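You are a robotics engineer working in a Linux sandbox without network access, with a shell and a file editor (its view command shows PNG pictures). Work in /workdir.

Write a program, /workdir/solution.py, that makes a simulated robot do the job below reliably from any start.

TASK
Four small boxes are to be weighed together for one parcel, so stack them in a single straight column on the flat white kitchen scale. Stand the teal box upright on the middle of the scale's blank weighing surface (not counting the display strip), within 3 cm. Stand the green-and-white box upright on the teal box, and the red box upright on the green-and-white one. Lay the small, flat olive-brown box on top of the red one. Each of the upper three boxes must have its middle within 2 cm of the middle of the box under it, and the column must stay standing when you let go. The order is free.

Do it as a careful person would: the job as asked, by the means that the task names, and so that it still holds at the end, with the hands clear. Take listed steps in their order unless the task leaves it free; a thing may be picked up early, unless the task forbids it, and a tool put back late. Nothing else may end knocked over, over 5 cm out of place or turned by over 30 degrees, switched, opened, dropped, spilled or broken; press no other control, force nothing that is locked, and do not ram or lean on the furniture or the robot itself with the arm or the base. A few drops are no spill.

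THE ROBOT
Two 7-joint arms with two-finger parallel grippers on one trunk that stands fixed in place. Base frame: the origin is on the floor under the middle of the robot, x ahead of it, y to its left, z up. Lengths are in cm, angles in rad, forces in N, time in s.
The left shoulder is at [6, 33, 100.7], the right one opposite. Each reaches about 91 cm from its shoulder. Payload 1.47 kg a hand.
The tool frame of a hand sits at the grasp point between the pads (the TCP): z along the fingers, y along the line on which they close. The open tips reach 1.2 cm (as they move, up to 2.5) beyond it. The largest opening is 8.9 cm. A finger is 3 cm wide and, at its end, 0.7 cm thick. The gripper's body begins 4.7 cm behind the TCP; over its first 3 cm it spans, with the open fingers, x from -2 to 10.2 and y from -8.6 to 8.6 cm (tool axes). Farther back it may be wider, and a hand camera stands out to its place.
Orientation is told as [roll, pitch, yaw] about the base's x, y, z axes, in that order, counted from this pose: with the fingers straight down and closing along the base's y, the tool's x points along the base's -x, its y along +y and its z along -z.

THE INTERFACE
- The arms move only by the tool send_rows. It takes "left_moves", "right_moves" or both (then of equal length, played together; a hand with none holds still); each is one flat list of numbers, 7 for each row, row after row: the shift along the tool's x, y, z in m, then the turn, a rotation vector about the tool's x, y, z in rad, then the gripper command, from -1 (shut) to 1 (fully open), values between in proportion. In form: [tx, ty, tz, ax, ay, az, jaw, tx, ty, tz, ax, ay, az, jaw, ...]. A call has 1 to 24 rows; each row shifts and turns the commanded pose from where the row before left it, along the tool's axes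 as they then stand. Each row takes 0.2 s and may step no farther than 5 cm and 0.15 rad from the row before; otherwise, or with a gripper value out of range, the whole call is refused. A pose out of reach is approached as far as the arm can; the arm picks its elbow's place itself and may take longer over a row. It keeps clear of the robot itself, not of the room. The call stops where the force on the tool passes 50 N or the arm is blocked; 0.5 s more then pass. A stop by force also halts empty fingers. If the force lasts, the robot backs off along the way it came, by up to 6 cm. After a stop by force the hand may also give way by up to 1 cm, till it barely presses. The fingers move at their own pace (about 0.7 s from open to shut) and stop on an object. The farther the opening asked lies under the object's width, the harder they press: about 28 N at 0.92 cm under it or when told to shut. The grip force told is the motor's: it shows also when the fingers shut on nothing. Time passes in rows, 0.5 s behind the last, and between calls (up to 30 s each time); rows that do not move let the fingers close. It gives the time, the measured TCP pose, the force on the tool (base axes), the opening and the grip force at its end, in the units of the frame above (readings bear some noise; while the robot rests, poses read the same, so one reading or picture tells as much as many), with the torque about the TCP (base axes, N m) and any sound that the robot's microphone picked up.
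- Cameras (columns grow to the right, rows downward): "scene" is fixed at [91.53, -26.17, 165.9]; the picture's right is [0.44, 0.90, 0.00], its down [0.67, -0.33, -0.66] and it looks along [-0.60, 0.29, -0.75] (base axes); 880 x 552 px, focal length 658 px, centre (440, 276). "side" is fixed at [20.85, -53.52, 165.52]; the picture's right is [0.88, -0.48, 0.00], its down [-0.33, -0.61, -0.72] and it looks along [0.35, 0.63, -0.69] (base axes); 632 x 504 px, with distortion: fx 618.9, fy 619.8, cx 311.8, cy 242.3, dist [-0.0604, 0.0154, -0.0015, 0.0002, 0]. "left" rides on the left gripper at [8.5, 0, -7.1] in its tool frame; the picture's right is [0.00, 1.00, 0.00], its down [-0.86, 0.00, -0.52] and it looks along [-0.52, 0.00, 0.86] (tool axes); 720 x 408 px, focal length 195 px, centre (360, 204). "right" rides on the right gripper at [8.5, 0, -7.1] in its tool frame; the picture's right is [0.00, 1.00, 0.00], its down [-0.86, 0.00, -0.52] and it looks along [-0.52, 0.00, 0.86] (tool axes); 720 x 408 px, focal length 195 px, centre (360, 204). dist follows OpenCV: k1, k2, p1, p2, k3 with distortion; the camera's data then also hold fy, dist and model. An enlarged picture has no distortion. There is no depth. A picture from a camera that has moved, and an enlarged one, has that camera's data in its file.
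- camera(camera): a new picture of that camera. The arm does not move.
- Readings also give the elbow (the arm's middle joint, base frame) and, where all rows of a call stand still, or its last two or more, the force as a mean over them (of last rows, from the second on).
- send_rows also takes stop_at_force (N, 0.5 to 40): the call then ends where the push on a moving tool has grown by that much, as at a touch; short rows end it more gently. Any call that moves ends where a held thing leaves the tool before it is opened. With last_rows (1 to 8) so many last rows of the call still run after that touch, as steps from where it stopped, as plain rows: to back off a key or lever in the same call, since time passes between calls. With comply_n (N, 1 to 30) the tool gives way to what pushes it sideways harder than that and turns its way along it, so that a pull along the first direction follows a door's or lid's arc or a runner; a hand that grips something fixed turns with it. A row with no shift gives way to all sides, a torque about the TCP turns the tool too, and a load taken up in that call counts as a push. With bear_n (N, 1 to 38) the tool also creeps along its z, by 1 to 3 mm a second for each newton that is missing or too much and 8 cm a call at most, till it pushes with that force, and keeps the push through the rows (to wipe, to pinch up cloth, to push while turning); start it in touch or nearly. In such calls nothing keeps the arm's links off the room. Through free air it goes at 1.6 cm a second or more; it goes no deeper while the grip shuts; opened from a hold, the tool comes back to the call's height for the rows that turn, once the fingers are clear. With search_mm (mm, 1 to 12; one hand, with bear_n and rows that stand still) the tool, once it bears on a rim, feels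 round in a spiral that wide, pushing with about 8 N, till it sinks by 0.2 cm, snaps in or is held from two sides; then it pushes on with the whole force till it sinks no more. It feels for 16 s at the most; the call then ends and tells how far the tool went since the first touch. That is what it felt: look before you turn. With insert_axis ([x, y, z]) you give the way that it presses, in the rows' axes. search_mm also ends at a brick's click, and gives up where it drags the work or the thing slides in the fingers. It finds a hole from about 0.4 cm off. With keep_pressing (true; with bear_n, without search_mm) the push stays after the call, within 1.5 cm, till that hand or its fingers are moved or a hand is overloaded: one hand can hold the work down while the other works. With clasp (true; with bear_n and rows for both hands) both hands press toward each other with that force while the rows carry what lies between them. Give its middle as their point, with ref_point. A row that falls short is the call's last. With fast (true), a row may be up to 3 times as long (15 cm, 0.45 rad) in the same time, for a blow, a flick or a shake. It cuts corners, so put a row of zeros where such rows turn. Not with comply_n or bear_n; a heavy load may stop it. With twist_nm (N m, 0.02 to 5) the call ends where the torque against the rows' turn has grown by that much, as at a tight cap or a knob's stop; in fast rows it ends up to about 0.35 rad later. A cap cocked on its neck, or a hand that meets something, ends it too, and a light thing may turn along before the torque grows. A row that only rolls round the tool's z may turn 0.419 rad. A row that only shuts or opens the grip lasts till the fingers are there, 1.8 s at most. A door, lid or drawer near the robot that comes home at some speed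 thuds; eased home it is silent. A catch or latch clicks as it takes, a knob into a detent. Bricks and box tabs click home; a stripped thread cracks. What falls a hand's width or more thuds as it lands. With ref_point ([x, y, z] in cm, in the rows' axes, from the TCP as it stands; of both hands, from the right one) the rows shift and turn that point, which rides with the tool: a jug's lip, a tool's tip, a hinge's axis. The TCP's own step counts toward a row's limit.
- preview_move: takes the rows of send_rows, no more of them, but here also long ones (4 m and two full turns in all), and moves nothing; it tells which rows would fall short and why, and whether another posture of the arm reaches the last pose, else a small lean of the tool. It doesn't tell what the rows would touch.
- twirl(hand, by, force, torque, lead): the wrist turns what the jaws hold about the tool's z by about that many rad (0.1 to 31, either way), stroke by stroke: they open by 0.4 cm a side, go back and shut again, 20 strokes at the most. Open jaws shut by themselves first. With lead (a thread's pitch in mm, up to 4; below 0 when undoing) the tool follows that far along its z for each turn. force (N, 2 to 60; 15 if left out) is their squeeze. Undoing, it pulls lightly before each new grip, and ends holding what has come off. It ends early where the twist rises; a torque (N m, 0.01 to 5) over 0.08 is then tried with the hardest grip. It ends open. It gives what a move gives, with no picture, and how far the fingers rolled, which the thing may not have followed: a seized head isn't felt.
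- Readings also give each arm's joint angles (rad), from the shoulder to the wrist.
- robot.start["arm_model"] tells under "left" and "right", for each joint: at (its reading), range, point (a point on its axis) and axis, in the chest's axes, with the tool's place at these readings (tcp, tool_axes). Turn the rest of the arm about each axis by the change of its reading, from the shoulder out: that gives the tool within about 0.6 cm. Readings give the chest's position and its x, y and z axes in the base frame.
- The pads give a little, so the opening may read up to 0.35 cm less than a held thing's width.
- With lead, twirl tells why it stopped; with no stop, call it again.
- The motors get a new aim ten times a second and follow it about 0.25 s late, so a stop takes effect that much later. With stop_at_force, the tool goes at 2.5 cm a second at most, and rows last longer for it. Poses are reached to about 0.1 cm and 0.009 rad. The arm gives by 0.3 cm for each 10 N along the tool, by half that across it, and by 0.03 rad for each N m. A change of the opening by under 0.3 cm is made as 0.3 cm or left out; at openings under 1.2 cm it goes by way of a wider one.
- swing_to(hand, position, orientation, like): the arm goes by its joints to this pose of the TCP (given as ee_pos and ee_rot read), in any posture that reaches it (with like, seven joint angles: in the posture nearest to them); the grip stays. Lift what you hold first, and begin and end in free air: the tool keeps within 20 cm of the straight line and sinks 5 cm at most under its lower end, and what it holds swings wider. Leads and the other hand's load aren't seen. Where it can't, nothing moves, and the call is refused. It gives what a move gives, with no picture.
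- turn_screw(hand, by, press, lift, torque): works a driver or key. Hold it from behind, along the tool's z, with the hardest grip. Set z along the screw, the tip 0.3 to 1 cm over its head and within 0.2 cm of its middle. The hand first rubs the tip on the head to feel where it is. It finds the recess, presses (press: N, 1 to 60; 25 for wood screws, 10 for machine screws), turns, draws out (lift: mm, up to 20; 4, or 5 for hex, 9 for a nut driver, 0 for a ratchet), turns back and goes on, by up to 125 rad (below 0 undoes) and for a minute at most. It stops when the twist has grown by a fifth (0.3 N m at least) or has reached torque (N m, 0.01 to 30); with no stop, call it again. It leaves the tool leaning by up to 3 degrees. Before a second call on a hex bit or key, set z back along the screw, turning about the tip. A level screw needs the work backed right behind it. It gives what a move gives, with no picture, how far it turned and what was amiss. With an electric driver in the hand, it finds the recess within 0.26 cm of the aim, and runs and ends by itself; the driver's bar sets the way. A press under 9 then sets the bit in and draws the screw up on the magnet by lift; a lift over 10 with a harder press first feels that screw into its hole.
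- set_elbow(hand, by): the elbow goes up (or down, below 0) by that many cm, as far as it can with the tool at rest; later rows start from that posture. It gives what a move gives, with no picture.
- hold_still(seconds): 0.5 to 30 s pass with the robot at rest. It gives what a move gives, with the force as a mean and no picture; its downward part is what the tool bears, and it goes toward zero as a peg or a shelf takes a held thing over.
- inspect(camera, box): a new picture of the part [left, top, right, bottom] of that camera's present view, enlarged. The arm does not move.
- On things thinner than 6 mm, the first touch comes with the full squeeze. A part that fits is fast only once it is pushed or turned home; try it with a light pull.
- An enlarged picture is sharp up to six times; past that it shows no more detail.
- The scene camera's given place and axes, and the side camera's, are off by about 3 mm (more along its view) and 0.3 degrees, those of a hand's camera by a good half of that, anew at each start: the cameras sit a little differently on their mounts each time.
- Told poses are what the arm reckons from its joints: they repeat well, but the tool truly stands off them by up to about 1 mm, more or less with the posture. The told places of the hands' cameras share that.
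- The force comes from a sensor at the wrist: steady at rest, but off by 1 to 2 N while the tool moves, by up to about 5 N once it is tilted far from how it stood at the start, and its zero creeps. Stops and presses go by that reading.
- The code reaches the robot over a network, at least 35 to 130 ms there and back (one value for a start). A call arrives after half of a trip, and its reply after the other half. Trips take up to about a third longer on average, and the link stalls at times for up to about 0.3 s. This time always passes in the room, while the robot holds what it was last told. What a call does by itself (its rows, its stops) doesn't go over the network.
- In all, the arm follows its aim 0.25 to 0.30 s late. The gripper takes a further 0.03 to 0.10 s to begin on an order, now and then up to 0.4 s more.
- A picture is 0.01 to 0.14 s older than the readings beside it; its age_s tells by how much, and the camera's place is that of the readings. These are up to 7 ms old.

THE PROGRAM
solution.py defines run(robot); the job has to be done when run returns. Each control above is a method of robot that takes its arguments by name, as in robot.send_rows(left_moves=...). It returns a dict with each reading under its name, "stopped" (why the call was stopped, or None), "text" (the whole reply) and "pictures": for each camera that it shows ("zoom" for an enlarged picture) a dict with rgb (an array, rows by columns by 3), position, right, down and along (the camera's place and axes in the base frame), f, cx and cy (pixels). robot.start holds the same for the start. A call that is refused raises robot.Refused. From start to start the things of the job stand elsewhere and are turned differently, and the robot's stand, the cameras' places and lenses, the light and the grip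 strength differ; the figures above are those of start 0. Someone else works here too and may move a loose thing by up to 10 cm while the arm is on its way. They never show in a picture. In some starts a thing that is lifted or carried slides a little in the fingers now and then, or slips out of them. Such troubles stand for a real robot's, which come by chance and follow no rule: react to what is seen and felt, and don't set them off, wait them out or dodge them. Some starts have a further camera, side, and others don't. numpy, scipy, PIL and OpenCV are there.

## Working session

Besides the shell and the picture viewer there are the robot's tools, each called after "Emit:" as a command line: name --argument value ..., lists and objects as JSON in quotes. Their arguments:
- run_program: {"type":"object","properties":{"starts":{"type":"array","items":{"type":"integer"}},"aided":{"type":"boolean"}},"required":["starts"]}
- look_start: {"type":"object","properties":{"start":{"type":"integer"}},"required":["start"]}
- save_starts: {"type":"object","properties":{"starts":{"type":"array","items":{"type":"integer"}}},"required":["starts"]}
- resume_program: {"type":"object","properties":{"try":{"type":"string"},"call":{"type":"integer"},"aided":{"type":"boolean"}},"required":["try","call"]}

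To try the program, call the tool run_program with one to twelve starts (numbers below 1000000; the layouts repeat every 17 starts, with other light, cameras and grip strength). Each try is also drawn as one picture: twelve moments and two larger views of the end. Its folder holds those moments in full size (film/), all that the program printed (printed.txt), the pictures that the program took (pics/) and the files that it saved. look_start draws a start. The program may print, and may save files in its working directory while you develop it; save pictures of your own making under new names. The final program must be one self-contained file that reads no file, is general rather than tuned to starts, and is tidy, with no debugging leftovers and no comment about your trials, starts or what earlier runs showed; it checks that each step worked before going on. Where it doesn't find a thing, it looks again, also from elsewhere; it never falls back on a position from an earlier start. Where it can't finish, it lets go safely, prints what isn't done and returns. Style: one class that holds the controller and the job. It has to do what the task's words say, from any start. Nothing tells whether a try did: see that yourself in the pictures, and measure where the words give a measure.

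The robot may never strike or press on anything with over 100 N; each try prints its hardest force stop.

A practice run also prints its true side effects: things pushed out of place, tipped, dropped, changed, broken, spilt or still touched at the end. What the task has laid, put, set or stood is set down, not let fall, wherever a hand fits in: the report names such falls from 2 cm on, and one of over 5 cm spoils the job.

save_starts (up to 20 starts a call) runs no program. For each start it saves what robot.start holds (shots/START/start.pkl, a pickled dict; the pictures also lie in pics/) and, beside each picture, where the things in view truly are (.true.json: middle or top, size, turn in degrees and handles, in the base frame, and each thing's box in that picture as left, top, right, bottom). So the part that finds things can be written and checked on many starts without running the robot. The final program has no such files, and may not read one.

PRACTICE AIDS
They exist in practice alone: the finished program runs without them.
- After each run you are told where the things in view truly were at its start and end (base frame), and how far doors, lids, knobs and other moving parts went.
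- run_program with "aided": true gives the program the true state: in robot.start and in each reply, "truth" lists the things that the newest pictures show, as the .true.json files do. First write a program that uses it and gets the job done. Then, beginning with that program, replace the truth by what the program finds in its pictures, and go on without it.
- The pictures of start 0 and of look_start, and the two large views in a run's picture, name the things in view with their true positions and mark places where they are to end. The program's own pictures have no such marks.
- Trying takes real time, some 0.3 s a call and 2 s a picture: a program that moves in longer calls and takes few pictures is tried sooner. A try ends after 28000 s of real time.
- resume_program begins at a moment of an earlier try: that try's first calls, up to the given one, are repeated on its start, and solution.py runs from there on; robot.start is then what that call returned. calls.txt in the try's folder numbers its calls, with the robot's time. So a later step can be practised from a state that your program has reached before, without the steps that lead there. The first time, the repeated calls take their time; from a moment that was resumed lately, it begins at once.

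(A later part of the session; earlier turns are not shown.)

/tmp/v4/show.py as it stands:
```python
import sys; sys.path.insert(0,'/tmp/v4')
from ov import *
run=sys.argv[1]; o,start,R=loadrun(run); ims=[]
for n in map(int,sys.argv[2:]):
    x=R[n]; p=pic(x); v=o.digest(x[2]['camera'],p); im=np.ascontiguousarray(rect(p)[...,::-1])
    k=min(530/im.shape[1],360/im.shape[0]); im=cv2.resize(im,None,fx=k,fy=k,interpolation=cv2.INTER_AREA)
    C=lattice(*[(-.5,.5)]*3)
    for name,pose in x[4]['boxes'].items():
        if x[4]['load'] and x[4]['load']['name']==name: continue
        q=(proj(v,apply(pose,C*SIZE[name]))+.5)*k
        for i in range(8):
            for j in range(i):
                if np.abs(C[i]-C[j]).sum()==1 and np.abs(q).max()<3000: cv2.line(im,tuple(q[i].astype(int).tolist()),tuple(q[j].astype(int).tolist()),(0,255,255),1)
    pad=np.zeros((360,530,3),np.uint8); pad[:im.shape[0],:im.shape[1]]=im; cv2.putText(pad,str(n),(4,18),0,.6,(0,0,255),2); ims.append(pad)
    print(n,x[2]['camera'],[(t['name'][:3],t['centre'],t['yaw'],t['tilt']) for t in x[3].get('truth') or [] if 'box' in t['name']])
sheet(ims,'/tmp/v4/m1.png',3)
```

Emit:
run_program --starts '[300,301,302,303,304,305,306,307,308,309,310,316]'

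```text
start 300: the program ran to its end; ended at 232 s after 132 calls; force stops 0; side effects: none; picture: runs/014_start300/film.png
truly, at the start (base frame, cm): jar lid box middle [38.3, 3.8, 95.7], turned -90.0 degrees; kitchen scale pan top [50.2, -14.0, 93.8], turned 90.0 degrees; jelly powder box middle [56.7, 0.1, 95.5], turned -90.0 degrees; jelly powder box middle [61.8, 12.6, 95.5], turned 0.0 degrees; toothpick box middle [49.2, 16.2, 93.2], turned -90.0 degrees; kitchen scale middle [52.0, -14.0, 92.9], turned 90.0 degrees; kitchen scale tare button middle [60.6, -8.5, 93.9], slid to -0.0 (shut 0.0, open 0.2); stirring spoon middle [43.5, 41.0, 160.3], turned 170.0 degrees; pie plate middle [74.0, -12.0, 93.2], turned -90.0 degrees
truly, at the end (base frame, cm): jar lid box middle [50.3, -14.0, 97.5], turned 180.0 degrees; kitchen scale pan top [50.2, -14.0, 93.8], turned 90.0 degrees; jelly powder box middle [50.2, -14.0, 104.8], turned -180.0 degrees; jelly powder box middle [49.7, -14.0, 111.8], turned 0.0 degrees; toothpick box middle [49.5, -14.0, 116.5], turned 0.0 degrees; teaspoon middle [45.0, 65.0, 92.3], turned -20.0 degrees; chilled dough ball middle [55.0, 50.0, 95.2], turned -90.0 degrees; pastry board middle [55.0, 43.0, 92.8], turned -88.0 degrees; chilled dough ball middle [57.0, 43.5, 95.2], turned -90.0 degrees; chilled dough ball middle [55.0, 37.0, 95.2], turned -90.0 degrees
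truly, parts that move: kitchen scale tare button slides from 0 (shut) to 2 (open) mm: -0 at the start, -0 to -0 on the way, -0 at the end
Things are not as they were last seen; planning again.
Done: the four boxes stand in one column on the scale.
clock 231.7 calls 132

start 301: the program ran to its end; ended at 178 s after 106 calls; force stops 0; side effects: none; picture: runs/014_start301/film.png
truly, at the start (base frame, cm): jar lid box middle [45.8, -1.6, 95.7], turned -90.0 degrees; kitchen scale pan top [45.2, -19.0, 93.8], turned 90.0 degrees; jelly powder box middle [58.3, -2.1, 95.5], turned -90.0 degrees; jelly powder box middle [56.9, 7.4, 95.5], turned 0.0 degrees; toothpick box middle [34.4, 28.1, 93.2], turned -91.0 degrees; kitchen scale middle [47.0, -19.0, 92.9], turned 90.0 degrees; chilled dough ball middle [50.0, 32.0, 95.2], turned -90.0 degrees; chilled dough ball middle [52.0, 38.5, 95.2], turned -90.0 degrees; kitchen scale tare button middle [55.6, -13.5, 93.9], slid to -0.0 (shut 0.0, open 0.2); pastry board middle [50.0, 38.0, 92.8], turned -88.0 degrees; chilled dough ball middle [50.0, 45.0, 95.2], turned -90.0 degrees
truly, at the end (base frame, cm): jar lid box middle [45.2, -18.9, 97.5], turned 180.0 degrees; kitchen scale pan top [45.2, -19.0, 93.8], turned 90.0 degrees; jelly powder box middle [45.0, -18.9, 104.8], turned 180.0 degrees; jelly powder box middle [45.1, -18.9, 111.8], turned 0.0 degrees; toothpick box middle [45.2, -18.8, 116.5], turned 180.0 degrees; teaspoon middle [40.0, 60.0, 92.3], turned -20.0 degrees; dinner bun middle [44.1, 88.9, 94.5]; baking sheet middle [50.0, 94.0, 93.0], turned 0.0 degrees; dinner bun middle [56.0, 89.5, 94.2]; chilled dough ball middle [50.0, 45.0, 95.2], turned -90.0 degrees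; dinner bun middle [55.9, 99.1, 94.4]; chilled dough ball middle [52.0, 38.5, 95.2], turned -90.0 degrees; pastry board middle [50.0, 38.0, 92.8], turned -88.0 degrees
truly, parts that move: kitchen scale tare button slides from 0 (shut) to 2 (open) mm: -0 at the start, -0 to -0 on the way, -0 at the end
Done: the four boxes stand in one column on the scale.
clock 177.4 calls 106

start 302: the program ran to its end; ended at 202 s after 118 calls; force stops 0; side effects: none; picture: runs/014_start302/film.png
truly, at the start (base frame, cm): jar lid box middle [54.5, 2.6, 95.7], turned -90.0 degrees; kitchen scale pan top [55.2, -14.0, 93.8], turned 90.0 degrees; jelly powder box middle [71.5, 6.6, 95.5], turned -90.0 degrees; jelly powder box middle [66.6, 23.6, 95.5], turned 0.0 degrees; toothpick box middle [45.2, 22.3, 93.2], turned -90.0 degrees; chilled dough ball middle [60.0, 37.0, 95.2], turned -90.0 degrees; stirring spoon middle [48.5, 41.0, 160.3], turned 170.0 degrees; chilled dough ball middle [62.0, 43.5, 95.2], turned -90.0 degrees; pastry board middle [60.0, 43.0, 92.8], turned -88.0 degrees; chilled dough ball middle [60.0, 50.0, 95.2], turned -90.0 degrees; kitchen scale middle [57.0, -14.0, 92.9], turned 90.0 degrees
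truly, at the end (base frame, cm): jar lid box middle [55.4, -13.7, 97.5], turned 149.0 degrees; kitchen scale pan top [55.2, -14.0, 93.8], turned 90.0 degrees; jelly powder box middle [55.2, -13.7, 104.8], turned -31.0 degrees; jelly powder box middle [55.0, -13.6, 111.8], turned -31.0 degrees; toothpick box middle [54.9, -13.5, 116.5], turned 149.0 degrees; teaspoon middle [50.0, 65.0, 92.3], turned -20.0 degrees; dinner bun middle [54.1, 93.9, 94.5]; chilled dough ball middle [60.0, 50.0, 95.2], turned -90.0 degrees; dinner bun middle [53.8, 103.9, 94.3]; baking sheet middle [60.0, 99.0, 93.0], turned 0.0 degrees; dinner bun middle [66.0, 94.5, 94.2]; pastry board middle [60.0, 43.0, 92.8], turned -88.0 degrees; chilled dough ball middle [62.0, 43.5, 95.2], turned -90.0 degrees
truly, parts that move: kitchen scale tare button slides from 0 (shut) to 2 (open) mm: -0 at the start, -0 to -0 on the way, -0 at the end
Done: the four boxes stand in one column on the scale.
clock 201.7 calls 118

start 303: the program ran to its end; ended at 174 s after 105 calls; force stops 0; side effects: none; picture: runs/014_start303/film.png
truly, at the start (base frame, cm): jar lid box middle [38.7, -1.9, 95.7], turned -90.0 degrees; kitchen scale pan top [50.2, -19.0, 93.8], turned 90.0 degrees; jelly powder box middle [55.5, -0.9, 95.5], turned -90.0 degrees; jelly powder box middle [64.4, 13.5, 95.5], turned 0.0 degrees; toothpick box middle [38.0, 23.8, 93.2], turned -90.0 degrees; kitchen scale middle [52.0, -19.0, 92.9], turned 90.0 degrees; kitchen scale tare button middle [60.6, -13.5, 93.9], slid to -0.0 (shut 0.0, open 0.2); chilled dough ball middle [55.0, 32.0, 95.2], turned -90.0 degrees; chilled dough ball middle [57.0, 38.5, 95.2], turned -90.0 degrees; pastry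 board middle [55.0, 38.0, 92.8], turned -88.0 degrees
truly, at the end (base frame, cm): jar lid box middle [50.5, -18.9, 97.5], turned 180.0 degrees; kitchen scale pan top [50.2, -19.0, 93.8], turned 90.0 degrees; jelly powder box middle [50.4, -18.9, 104.8], turned 180.0 degrees; jelly powder box middle [50.2, -18.9, 111.8], turned 0.0 degrees; toothpick box middle [50.1, -18.9, 116.5], turned -180.0 degrees; teaspoon middle [45.0, 60.0, 92.3], turned -20.0 degrees; dinner bun middle [49.2, 88.9, 94.5]; dinner bun middle [48.8, 98.9, 94.3]; baking sheet middle [55.0, 94.0, 93.0], turned 0.0 degrees; dinner bun middle [61.0, 89.5, 94.2]; chilled dough ball middle [55.0, 45.0, 95.2], turned -90.0 degrees; dinner bun middle [60.9, 99.1, 94.4]; pastry board middle [55.0, 38.0, 92.8], turned -88.0 degrees; chilled dough ball middle [57.0, 38.5, 95.2], turned -90.0 degrees
truly, parts that move: kitchen scale tare button slides from 0 (shut) to 2 (open) mm: -0 at the start, -0 to -0 on the way, -0 at the end
Done: the four boxes stand in one column on the scale.
clock 173.4 calls 105

start 304: the program ran to its end; ended at 169 s after 104 calls; force stops 0; side effects: none; picture: runs/014_start304/film.png
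truly, at the start (base frame, cm): jar lid box middle [42.7, -20.0, 95.7], turned -90.0 degrees; kitchen scale pan top [55.2, -19.0, 93.8], turned 90.0 degrees; jelly powder box middle [61.3, -3.0, 95.5], turned -90.0 degrees; jelly powder box middle [63.3, 11.5, 95.5], turned 0.0 degrees; toothpick box middle [42.6, 14.2, 93.2], turned -90.0 degrees; kitchen scale middle [57.0, -19.0, 92.9], turned 90.0 degrees; chilled dough ball middle [60.0, 32.0, 95.2], turned -90.0 degrees; kitchen scale tare button middle [65.6, -13.5, 93.9], slid to -0.0 (shut 0.0, open 0.2); pastry board middle [60.0, 38.0, 92.8], turned -88.0 degrees; chilled dough ball middle [62.0, 38.5, 95.2], turned -90.0 degrees
truly, at the end (base frame, cm): jar lid box middle [55.4, -19.0, 97.5], turned -180.0 degrees; kitchen scale pan top [55.2, -19.0, 93.8], turned 90.0 degrees; jelly powder box middle [55.2, -18.9, 104.8], turned -180.0 degrees; jelly powder box middle [55.1, -19.0, 111.8], turned 0.0 degrees; toothpick box middle [55.1, -19.0, 116.5], turned -180.0 degrees; teaspoon middle [50.0, 60.0, 92.3], turned -20.0 degrees; dinner bun middle [54.2, 88.9, 94.5]; dinner bun middle [53.8, 98.9, 94.3]; baking sheet middle [60.0, 94.0, 93.0], turned 0.0 degrees; dinner bun middle [66.0, 89.5, 94.2]; chilled dough ball middle [60.0, 45.0, 95.2], turned -90.0 degrees; dinner bun middle [65.9, 99.1, 94.4]
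truly, parts that move: kitchen scale tare button slides from 0 (shut) to 2 (open) mm: -0 at the start, -0 to -0 on the way, -0 at the end
Done: the four boxes stand in one column on the scale.
clock 169.1 calls 104

start 305: the program ran to its end; ended at 198 s after 113 calls; force stops 0; side effects: none; picture: runs/014_start305/film.png
truly, at the start (base frame, cm): jar lid box middle [43.3, 10.3, 95.7], turned -90.0 degrees; kitchen scale pan top [50.2, -14.0, 93.8], turned 90.0 degrees; jelly powder box middle [53.1, 1.8, 95.5], turned -90.0 degrees; jelly powder box middle [61.6, 15.8, 95.5], turned 0.0 degrees; toothpick box middle [38.5, 24.0, 93.2], turned -90.0 degrees; stirring spoon middle [43.5, 41.0, 160.3], turned 170.0 degrees; kitchen scale middle [52.0, -14.0, 92.9], turned 90.0 degrees; chilled dough ball middle [55.0, 37.0, 95.2], turned -90.0 degrees; kitchen scale tare button middle [60.6, -8.5, 93.9], slid to -0.0 (shut 0.0, open 0.2)
truly, at the end (base frame, cm): jar lid box middle [50.7, -14.0, 97.5], turned 179.0 degrees; jelly powder box middle [50.6, -14.0, 104.8], turned 179.0 degrees; jelly powder box middle [49.9, -14.0, 111.8], turned -1.0 degrees; toothpick box middle [50.3, -13.9, 116.5], turned 179.0 degrees; teaspoon middle [45.0, 65.0, 92.3], turned -20.0 degrees; dinner bun middle [49.1, 93.9, 94.5]; chilled dough ball middle [55.0, 50.0, 95.2], turned -90.0 degrees; dinner bun middle [48.8, 103.9, 94.3]; baking sheet middle [55.0, 99.0, 93.0], turned 0.0 degrees; dinner bun middle [61.0, 94.5, 94.2]; pastry board middle [55.0, 43.0, 92.8], turned -88.0 degrees; chilled dough ball middle [57.0, 43.5, 95.2], turned -90.0 degrees; chilled dough ball middle [55.0, 37.0, 95.2], turned -90.0 degrees; dinner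 bun middle [60.9, 104.1, 94.4]
truly, parts that move: kitchen scale tare button slides from 0 (shut) to 2 (open) mm: -0 at the start, -0 to -0 on the way, -0 at the end
Done: the four boxes stand in one column on the scale.
clock 197.4 calls 113

start 306: the program ran to its end; ended at 209 s after 135 calls; force stops 0; side effects: none; picture: runs/014_start306/film.png
truly, at the start (base frame, cm): jar lid box middle [55.4, -3.8, 95.7], turned -90.0 degrees; kitchen scale pan top [50.2, -19.0, 93.8], turned 90.0 degrees; jelly powder box middle [61.1, 8.4, 95.5], turned -90.0 degrees; jelly powder box middle [47.9, 16.0, 95.5], turned 0.0 degrees; toothpick box middle [49.0, 9.1, 93.2], turned -90.0 degrees; kitchen scale middle [52.0, -19.0, 92.9], turned 90.0 degrees; kitchen scale tare button middle [60.6, -13.5, 93.9], slid to -0.0 (shut 0.0, open 0.2); chilled dough ball middle [55.0, 32.0, 95.2], turned -90.0 degrees; chilled dough ball middle [57.0, 38.5, 95.2], turned -90.0 degrees; pastry board middle [55.0, 38.0, 92.8], turned -88.0 degrees; chilled dough ball middle [55.0, 45.0, 95.2], turned -90.0 degrees
truly, at the end (base frame, cm): jar lid box middle [50.3, -19.2, 97.5], turned -180.0 degrees; jelly powder box middle [50.0, -19.3, 104.8], turned -180.0 degrees; jelly powder box middle [50.2, -19.4, 111.8], turned 0.0 degrees; toothpick box middle [50.0, -19.3, 116.5], turned 0.0 degrees; teaspoon middle [45.0, 60.0, 92.3], turned -20.0 degrees; dinner bun middle [49.2, 88.9, 94.5]; dinner bun middle [48.8, 98.9, 94.3]; baking sheet middle [55.0, 94.0, 93.0], turned 0.0 degrees; dinner bun middle [61.0, 89.5, 94.2]; chilled dough ball middle [55.0, 45.0, 95.2], turned -90.0 degrees; dinner bun middle [60.9, 99.1, 94.4]; pastry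 board middle [55.0, 38.0, 92.8], turned -88.0 degrees; chilled dough ball middle [57.0, 38.5, 95.2], turned -90.0 degrees
truly, parts that move: kitchen scale tare button slides from 0 (shut) to 2 (open) mm: -0 at the start, -0 to -0 on the way, -0 at the end
Leaving the olive box for another look: it is not between the fingers.
Done: the four boxes stand in one column on the scale.
clock 209.2 calls 135

start 307: the program ran to its end; ended at 225 s after 132 calls; force stops 0; side effects: none; picture: runs/014_start307/film.png
truly, at the start (base frame, cm): jar lid box middle [45.2, 11.9, 95.7], turned -90.0 degrees; kitchen scale pan top [55.2, -9.0, 93.8], turned 90.0 degrees; jelly powder box middle [67.6, 11.3, 95.5], turned -90.0 degrees; jelly powder box middle [68.1, 20.1, 95.5], turned 0.0 degrees; toothpick box middle [42.8, 43.2, 93.2], turned -90.0 degrees; kitchen scale middle [57.0, -9.0, 92.9], turned 90.0 degrees; stirring spoon middle [48.5, 46.0, 160.3], turned 170.0 degrees; chilled dough ball middle [60.0, 42.0, 95.2], turned -90.0 degrees
truly, at the end (base frame, cm): jar lid box middle [54.9, -8.9, 97.5], turned 150.0 degrees; kitchen scale pan top [55.2, -9.0, 93.8], turned 90.0 degrees; jelly powder box middle [55.2, -8.9, 104.8], turned -30.0 degrees; jelly powder box middle [55.1, -8.9, 111.8], turned -29.0 degrees; toothpick box middle [55.1, -8.9, 116.5], turned 150.0 degrees; teaspoon middle [50.0, 70.0, 92.3], turned -20.0 degrees; chilled dough ball middle [60.0, 55.0, 95.2], turned -90.0 degrees; pastry board middle [60.0, 48.0, 92.8], turned -88.0 degrees; chilled dough ball middle [62.0, 48.5, 95.2], turned -90.0 degrees; chilled dough ball middle [60.0, 42.0, 95.2], turned -90.0 degrees
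truly, parts that move: kitchen scale tare button slides from 0 (shut) to 2 (open) mm: -0 at the start, -0 to -0 on the way, -0 at the end
Things are not as they were last seen; planning again.
Done: the four boxes stand in one column on the scale.
clock 225.0 calls 132

start 308: the program ran to its end; ended at 194 s after 112 calls; force stops 0; side effects: none; picture: runs/014_start308/film.png
truly, at the start (base frame, cm): jar lid box middle [43.8, 6.8, 95.7], turned -90.0 degrees; kitchen scale pan top [55.2, -14.0, 93.8], turned 90.0 degrees; jelly powder box middle [66.4, 1.9, 95.5], turned -90.0 degrees; jelly powder box middle [70.0, 17.6, 95.5], turned 0.0 degrees; toothpick box middle [45.5, 24.4, 93.2], turned -90.0 degrees; kitchen scale middle [57.0, -14.0, 92.9], turned 90.0 degrees; chilled dough ball middle [60.0, 37.0, 95.2], turned -90.0 degrees; kitchen scale tare button middle [65.6, -8.5, 93.9], slid to -0.0 (shut 0.0, open 0.2); pastry board middle [60.0, 43.0, 92.8], turned -88.0 degrees; chilled dough ball middle [62.0, 43.5, 95.2], turned -90.0 degrees
truly, at the end (base frame, cm): jar lid box middle [55.5, -14.1, 97.5], turned 150.0 degrees; kitchen scale pan top [55.2, -14.0, 93.8], turned 90.0 degrees; jelly powder box middle [55.4, -13.8, 104.8], turned -30.0 degrees; jelly powder box middle [55.4, -13.8, 111.8], turned -30.0 degrees; toothpick box middle [55.2, -13.8, 116.5], turned 150.0 degrees; teaspoon middle [50.0, 65.0, 92.3], turned -20.0 degrees; dinner bun middle [54.1, 93.9, 94.5]; chilled dough ball middle [60.0, 50.0, 95.2], turned -90.0 degrees; dinner bun middle [53.8, 103.9, 94.3]; baking sheet middle [60.0, 99.0, 93.0], turned 0.0 degrees; dinner bun middle [66.0, 94.5, 94.2]; pastry board middle [60.0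, 43.0, 92.8], turned -88.0 degrees; chilled dough ball middle [62.0, 43.5, 95.2], turned -90.0 degrees
truly, parts that move: kitchen scale tare button slides from 0 (shut) to 2 (open) mm: -0 at the start, -0 to -0 on the way, -0 at the end
Done: the four boxes stand in one column on the scale.
clock 193.6 calls 112

start 309: the program ran to its end; ended at 246 s after 151 calls; force stops 0; side effects: none; picture: runs/014_start309/film.png
truly, at the start (base frame, cm): jar lid box middle [55.6, 2.5, 95.7], turned -90.0 degrees; kitchen scale pan top [55.2, -19.0, 93.8], turned 90.0 degrees; jelly powder box middle [68.2, 0.7, 95.5], turned -90.0 degrees; jelly powder box middle [68.3, 9.6, 95.5], turned 0.0 degrees; toothpick box middle [50.1, 17.0, 93.2], turned -90.0 degrees; kitchen scale middle [57.0, -19.0, 92.9], turned 90.0 degrees; chilled dough ball middle [60.0, 32.0, 95.2], turned -90.0 degrees; kitchen scale tare button middle [65.6, -13.5, 93.9], slid to -0.0 (shut 0.0, open 0.2); stirring spoon middle [48.5, 36.0, 160.3], turned 170.0 degrees; pastry board middle [60.0, 38.0, 92.8], turned -88.0 degrees; chilled dough ball middle [62.0, 38.5, 95.2], turned -90.0 degrees; chilled dough ball middle [60.0, 45.0, 95.2], turned -90.0 degrees
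truly, at the end (base frame, cm): jar lid box middle [54.8, -19.0, 97.5], turned 179.0 degrees; kitchen scale pan top [55.2, -19.0, 93.8], turned 90.0 degrees; jelly powder box middle [54.3, -19.1, 104.8], turned -1.0 degrees; jelly powder box middle [54.2, -19.0, 111.8], turned -1.0 degrees; toothpick box middle [54.2, -19.0, 116.5], turned 179.0 degrees; chilled dough ball middle [60.0, 45.0, 95.2], turned -90.0 degrees
truly, parts that move: kitchen scale tare button slides from 0 (shut) to 2 (open) mm: -0 at the start, -0 to -0 on the way, -0 at the end
Leaving the olive box for another look: it is not between the fingers.
Done: the four boxes stand in one column on the scale.
clock 246.0 calls 151

start 310: the program ran to its end; ended at 240 s after 154 calls; force stops 0; side effects: none; picture: runs/014_start310/film.png
truly, at the start (base frame, cm): jar lid box middle [43.7, 6.4, 95.7], turned -90.0 degrees; kitchen scale pan top [50.2, -9.0, 93.8], turned 90.0 degrees; jelly powder box middle [64.3, 16.4, 95.5], turned -90.0 degrees; jelly powder box middle [56.4, 29.0, 95.5], turned 0.0 degrees; toothpick box middle [39.7, 41.1, 93.2], turned -90.0 degrees; chilled dough ball middle [55.0, 42.0, 95.2], turned -90.0 degrees; chilled dough ball middle [57.0, 48.5, 95.2], turned -90.0 degrees; kitchen scale middle [52.0, -9.0, 92.9], turned 90.0 degrees; pastry board middle [55.0, 48.0, 92.8], turned -88.0 degrees; chilled dough ball middle [55.0, 55.0, 95.2], turned -90.0 degrees; kitchen scale tare button middle [60.6, -3.5, 93.9], slid to -0.0 (shut 0.0, open 0.2); teaspoon middle [45.0, 70.0, 92.3], turned -20.0 degrees
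truly, at the end (base frame, cm): jar lid box middle [50.1, -8.9, 97.5], turned -45.0 degrees; kitchen scale pan top [50.2, -9.0, 93.8], turned 90.0 degrees; jelly powder box middle [50.3, -9.1, 104.8], turned -45.0 degrees; jelly powder box middle [49.9, -8.7, 111.8], turned -45.0 degrees; toothpick box middle [49.9, -8.7, 116.5], turned -45.0 degrees; teaspoon middle [45.0, 70.0, 92.3], turned -20.0 degrees; chilled dough ball middle [55.0, 55.0, 95.2], turned -90.0 degrees; pastry board middle [55.0, 48.0, 92.8], turned -88.0 degrees; chilled dough ball middle [57.0, 48.5, 95.2], turned -90.0 degrees; chilled dough ball middle [55.0, 42.0, 95.2], turned -90.0 degrees
truly, parts that move: kitchen scale tare button slides from 0 (shut) to 2 (open) mm: -0 at the start, -0 to -0 on the way, -0 at the end
Things are not as they were last seen; planning again.
Leaving the olive box for another look: it is not between the fingers.
Done: the four boxes stand in one column on the scale.
clock 240.2 calls 154

start 316: the program ran to its end; ended at 214 s after 135 calls; force stops 0; side effects: none; picture: runs/014_start316/film.png
truly, at the start (base frame, cm): jar lid box middle [68.7, 11.6, 95.7], turned -90.0 degrees; kitchen scale pan top [50.2, -9.0, 93.8], turned 90.0 degrees; jelly powder box middle [70.8, 21.1, 95.5], turned -90.0 degrees; jelly powder box middle [57.5, 28.1, 95.5], turned 0.0 degrees; toothpick box middle [48.2, 8.7, 93.2], turned -90.0 degrees; kitchen scale middle [52.0, -9.0, 92.9], turned 90.0 degrees; kitchen scale tare button middle [60.6, -3.5, 93.9], slid to -0.0 (shut 0.0, open 0.2); chilled dough ball middle [55.0, 42.0, 95.2], turned -90.0 degrees; pie plate middle [74.0, -7.0, 93.2], turned -90.0 degrees
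truly, at the end (base frame, cm): jar lid box middle [50.4, -8.9, 97.5], turned 0.0 degrees; kitchen scale pan top [50.2, -9.0, 93.8], turned 90.0 degrees; jelly powder box middle [50.0, -8.9, 104.8], turned 0.0 degrees; jelly powder box middle [49.9, -8.8, 111.8], turned 0.0 degrees; toothpick box middle [49.7, -8.8, 116.5], turned 0.0 degrees; teaspoon middle [45.0, 70.0, 92.3], turned -20.0 degrees; chilled dough ball middle [55.0, 55.0, 95.2], turned -90.0 degrees; dinner bun middle [49.2, 98.9, 94.5]; pastry board middle [55.0, 48.0, 92.8], turned -88.0 degrees; chilled dough ball middle [57.0, 48.5, 95.2], turned -90.0 degrees; chilled dough ball middle [55.0, 42.0, 95.2], turned -90.0 degrees; dinner bun middle [61.0, 99.5, 94.2]; baking sheet middle [55.0, 104.0, 93.0], turned 0.0 degrees; dinner bun middle [48.8, 108.9, 94.3]
truly, parts that move: kitchen scale tare button slides from 0 (shut) to 2 (open) mm: -0 at the start, -0 to -0 on the way, -0 at the end
The olive box has slipped out of the fingers.
Done: the four boxes stand in one column on the scale.
clock 213.5 calls 135
```

```bash
cd /workdir; ls; ls dev runs runs/014* | head -120; cat dev/tr.sh dev/t_btw2.py dev/show.py
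```

```text
__pycache__
dev
dump.py
pics
runs
shots
solution.py
start0
dev:
collect.py
colors.py
data.py
ed.py
f_green.png
f_olive.png
f_red.png
f_teal.png
fallen.py
kin.py
m0.png
m1.png
m2.png
masks.py
mk.sh
mont.py
moved.py
o1.txt
o2.txt
ov.py
p_head.py
p_see.py
rect.py
shim.py
show.py
slides.py
src.py
src_v1.py
src_v2.py
src_v3.py
src_v4.py
stress.py
sum.sh
t_btw.py
t_btw2.py
t_elbow.py
t_elbow2.py
t_ex.py
t_ex2.py
t_fall.py
t_fall1.py
t_grid.py
t_held.py
t_lean.py
t_lean2.py
t_lean3.py
t_moved.py
t_one.py
t_one2.py
t_plan.py
t_see.py
t_sim.py
t_start.py
t_take.py
tr.sh

runs:
002_start0
003_start0
006_start1
007_start1
007_start2
007_start3
007_start4
007_start5
007_start6
008_start2
008_start3
008_start4
008_start6
009_start101
009_start102
009_start103
009_start104
009_start105
009_start106
009_start107
009_start108
009_start109
009_start110
009_start111
009_start112
010_start0
010_start1
010_start2
010_start3
010_start4
010_start5
011_start10
011_start11
011_start5
011_start7
011_start8
011_start9
012_start200
012_start201
012_start202
012_start203
012_start204
012_start205
012_start206
012_start207
013_start208
013_start209
013_start210
013_start211
013_start212
013_start213
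013_start214
013_start215
013_start216
014_start300
014_start301
014_start302
014_start303
014_start304
014_start305
014_start306
014_start307
#!/bin/sh
# usage: tr.sh RUN FROM TO   (call numbers)
awk -v a=$2 -v b=$3 '{ if ($1 ~ /^[0-9]+$/) n=$1; if (n>=a && n<=b) print }' /workdir/runs/$1/trace.txt | grep -v "TEXT clock\|every row is in reach\|camera {'camera': 's" | sed "s/{'tilt': /tilt /; s/'foot_top_z'://; s/jelly powder box/jelly/; s/send_rows //; s/'stop_at_force'/F/" | cut -c1-${4:-200}
import sys,glob,re; sys.path.insert(0,'/workdir/dev')
from ov import *
res={}
for d in sorted(glob.glob('/workdir/runs/01[012]_*')):
    run=d.split('/')[-1]
    o,start,R=loadrun(run)
    lines=open(d+'/trace.txt').read().split('\n'); name=None; prev=''
    for l in lines:
        if l.startswith('  MOVE ') and 'none' not in l: name=l.split()[1]; lean=l.split()[4]
        m=re.match(r'(\d+) camera',l)
        if m and "'stop_at_force': 4.0" in prev and int(m[1]) in R:
            n=int(m[1]); st=R[n][4]
            if st['load']: prev=l; continue
            o.boxes=dict(st['boxes']); o.scale=st.get('scale'); o.counter=st.get('counter',92); o.load=None
            v=o.digest(R[n][2]['camera'],pic(R[n])); k0=o.boxes[name]
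            along=unit(np.cross(v.axes[0],Z))
            for s in (0,-2,2,-3,3,-5,5,-8,8):
                k=shifted(k0,s*along)
                f=o.fit(name,[v],k,ON_LEVEL); kk=o.judge(name,[v],k)
                old=f.best<.25 or differ(f.pose,k,1.5,.3)
                new=kk.best<.33 or (f.best>1.1*kk.best and differ(f.pose,k,1.5,.3))
                res.setdefault(s,[]).append((old,new,kk.best))
        if re.match(r'\d+ ',l): prev=l
for s,r in res.items():
    r=np.array(r,float); print(s,len(r),r[:,0].sum(),r[:,1].sum(),np.percentile(r[:,2],[0,10,50,90,100]))
import sys; sys.path.insert(0,'/workdir/dev')
from ov import *
run=sys.argv[1]; o,start,R=loadrun(run); ims=[]
for n in map(int,sys.argv[2:]):
    x=R[n]; p=pic(x); v=o.digest(x[2]['camera'],p); im=np.ascontiguousarray(rect(p)[...,::-1])
    k=min(530/im.shape[1],360/im.shape[0]); im=cv2.resize(im,None,fx=k,fy=k,interpolation=cv2.INTER_AREA)
    C=lattice(*[(-.5,.5)]*3)
    for name,pose in x[4]['boxes'].items():
        if x[4]['load'] and x[4]['load']['name']==name: continue
        q=(proj(v,apply(pose,C*SIZE[name]))+.5)*k
        for i in range(8):
            for j in range(i):
                if np.abs(C[i]-C[j]).sum()==1 and np.abs(q).max()<3000: cv2.line(im,tuple(q[i].astype(int).tolist()),tuple(q[j].astype(int).tolist()),(0,255,255),1)
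    pad=np.zeros((360,530,3),np.uint8); pad[:im.shape[0],:im.shape[1]]=im; cv2.putText(pad,str(n),(4,18),0,.6,(0,0,255),2); ims.append(pad)
    print(n,x[2]['camera'],[(t['name'][:3],t['centre'],t['yaw'],t['tilt']) for t in x[3].get('truth') or [] if 'box' in t['name']])
sheet(ims,'/workdir/dev/m1.png',3)
```

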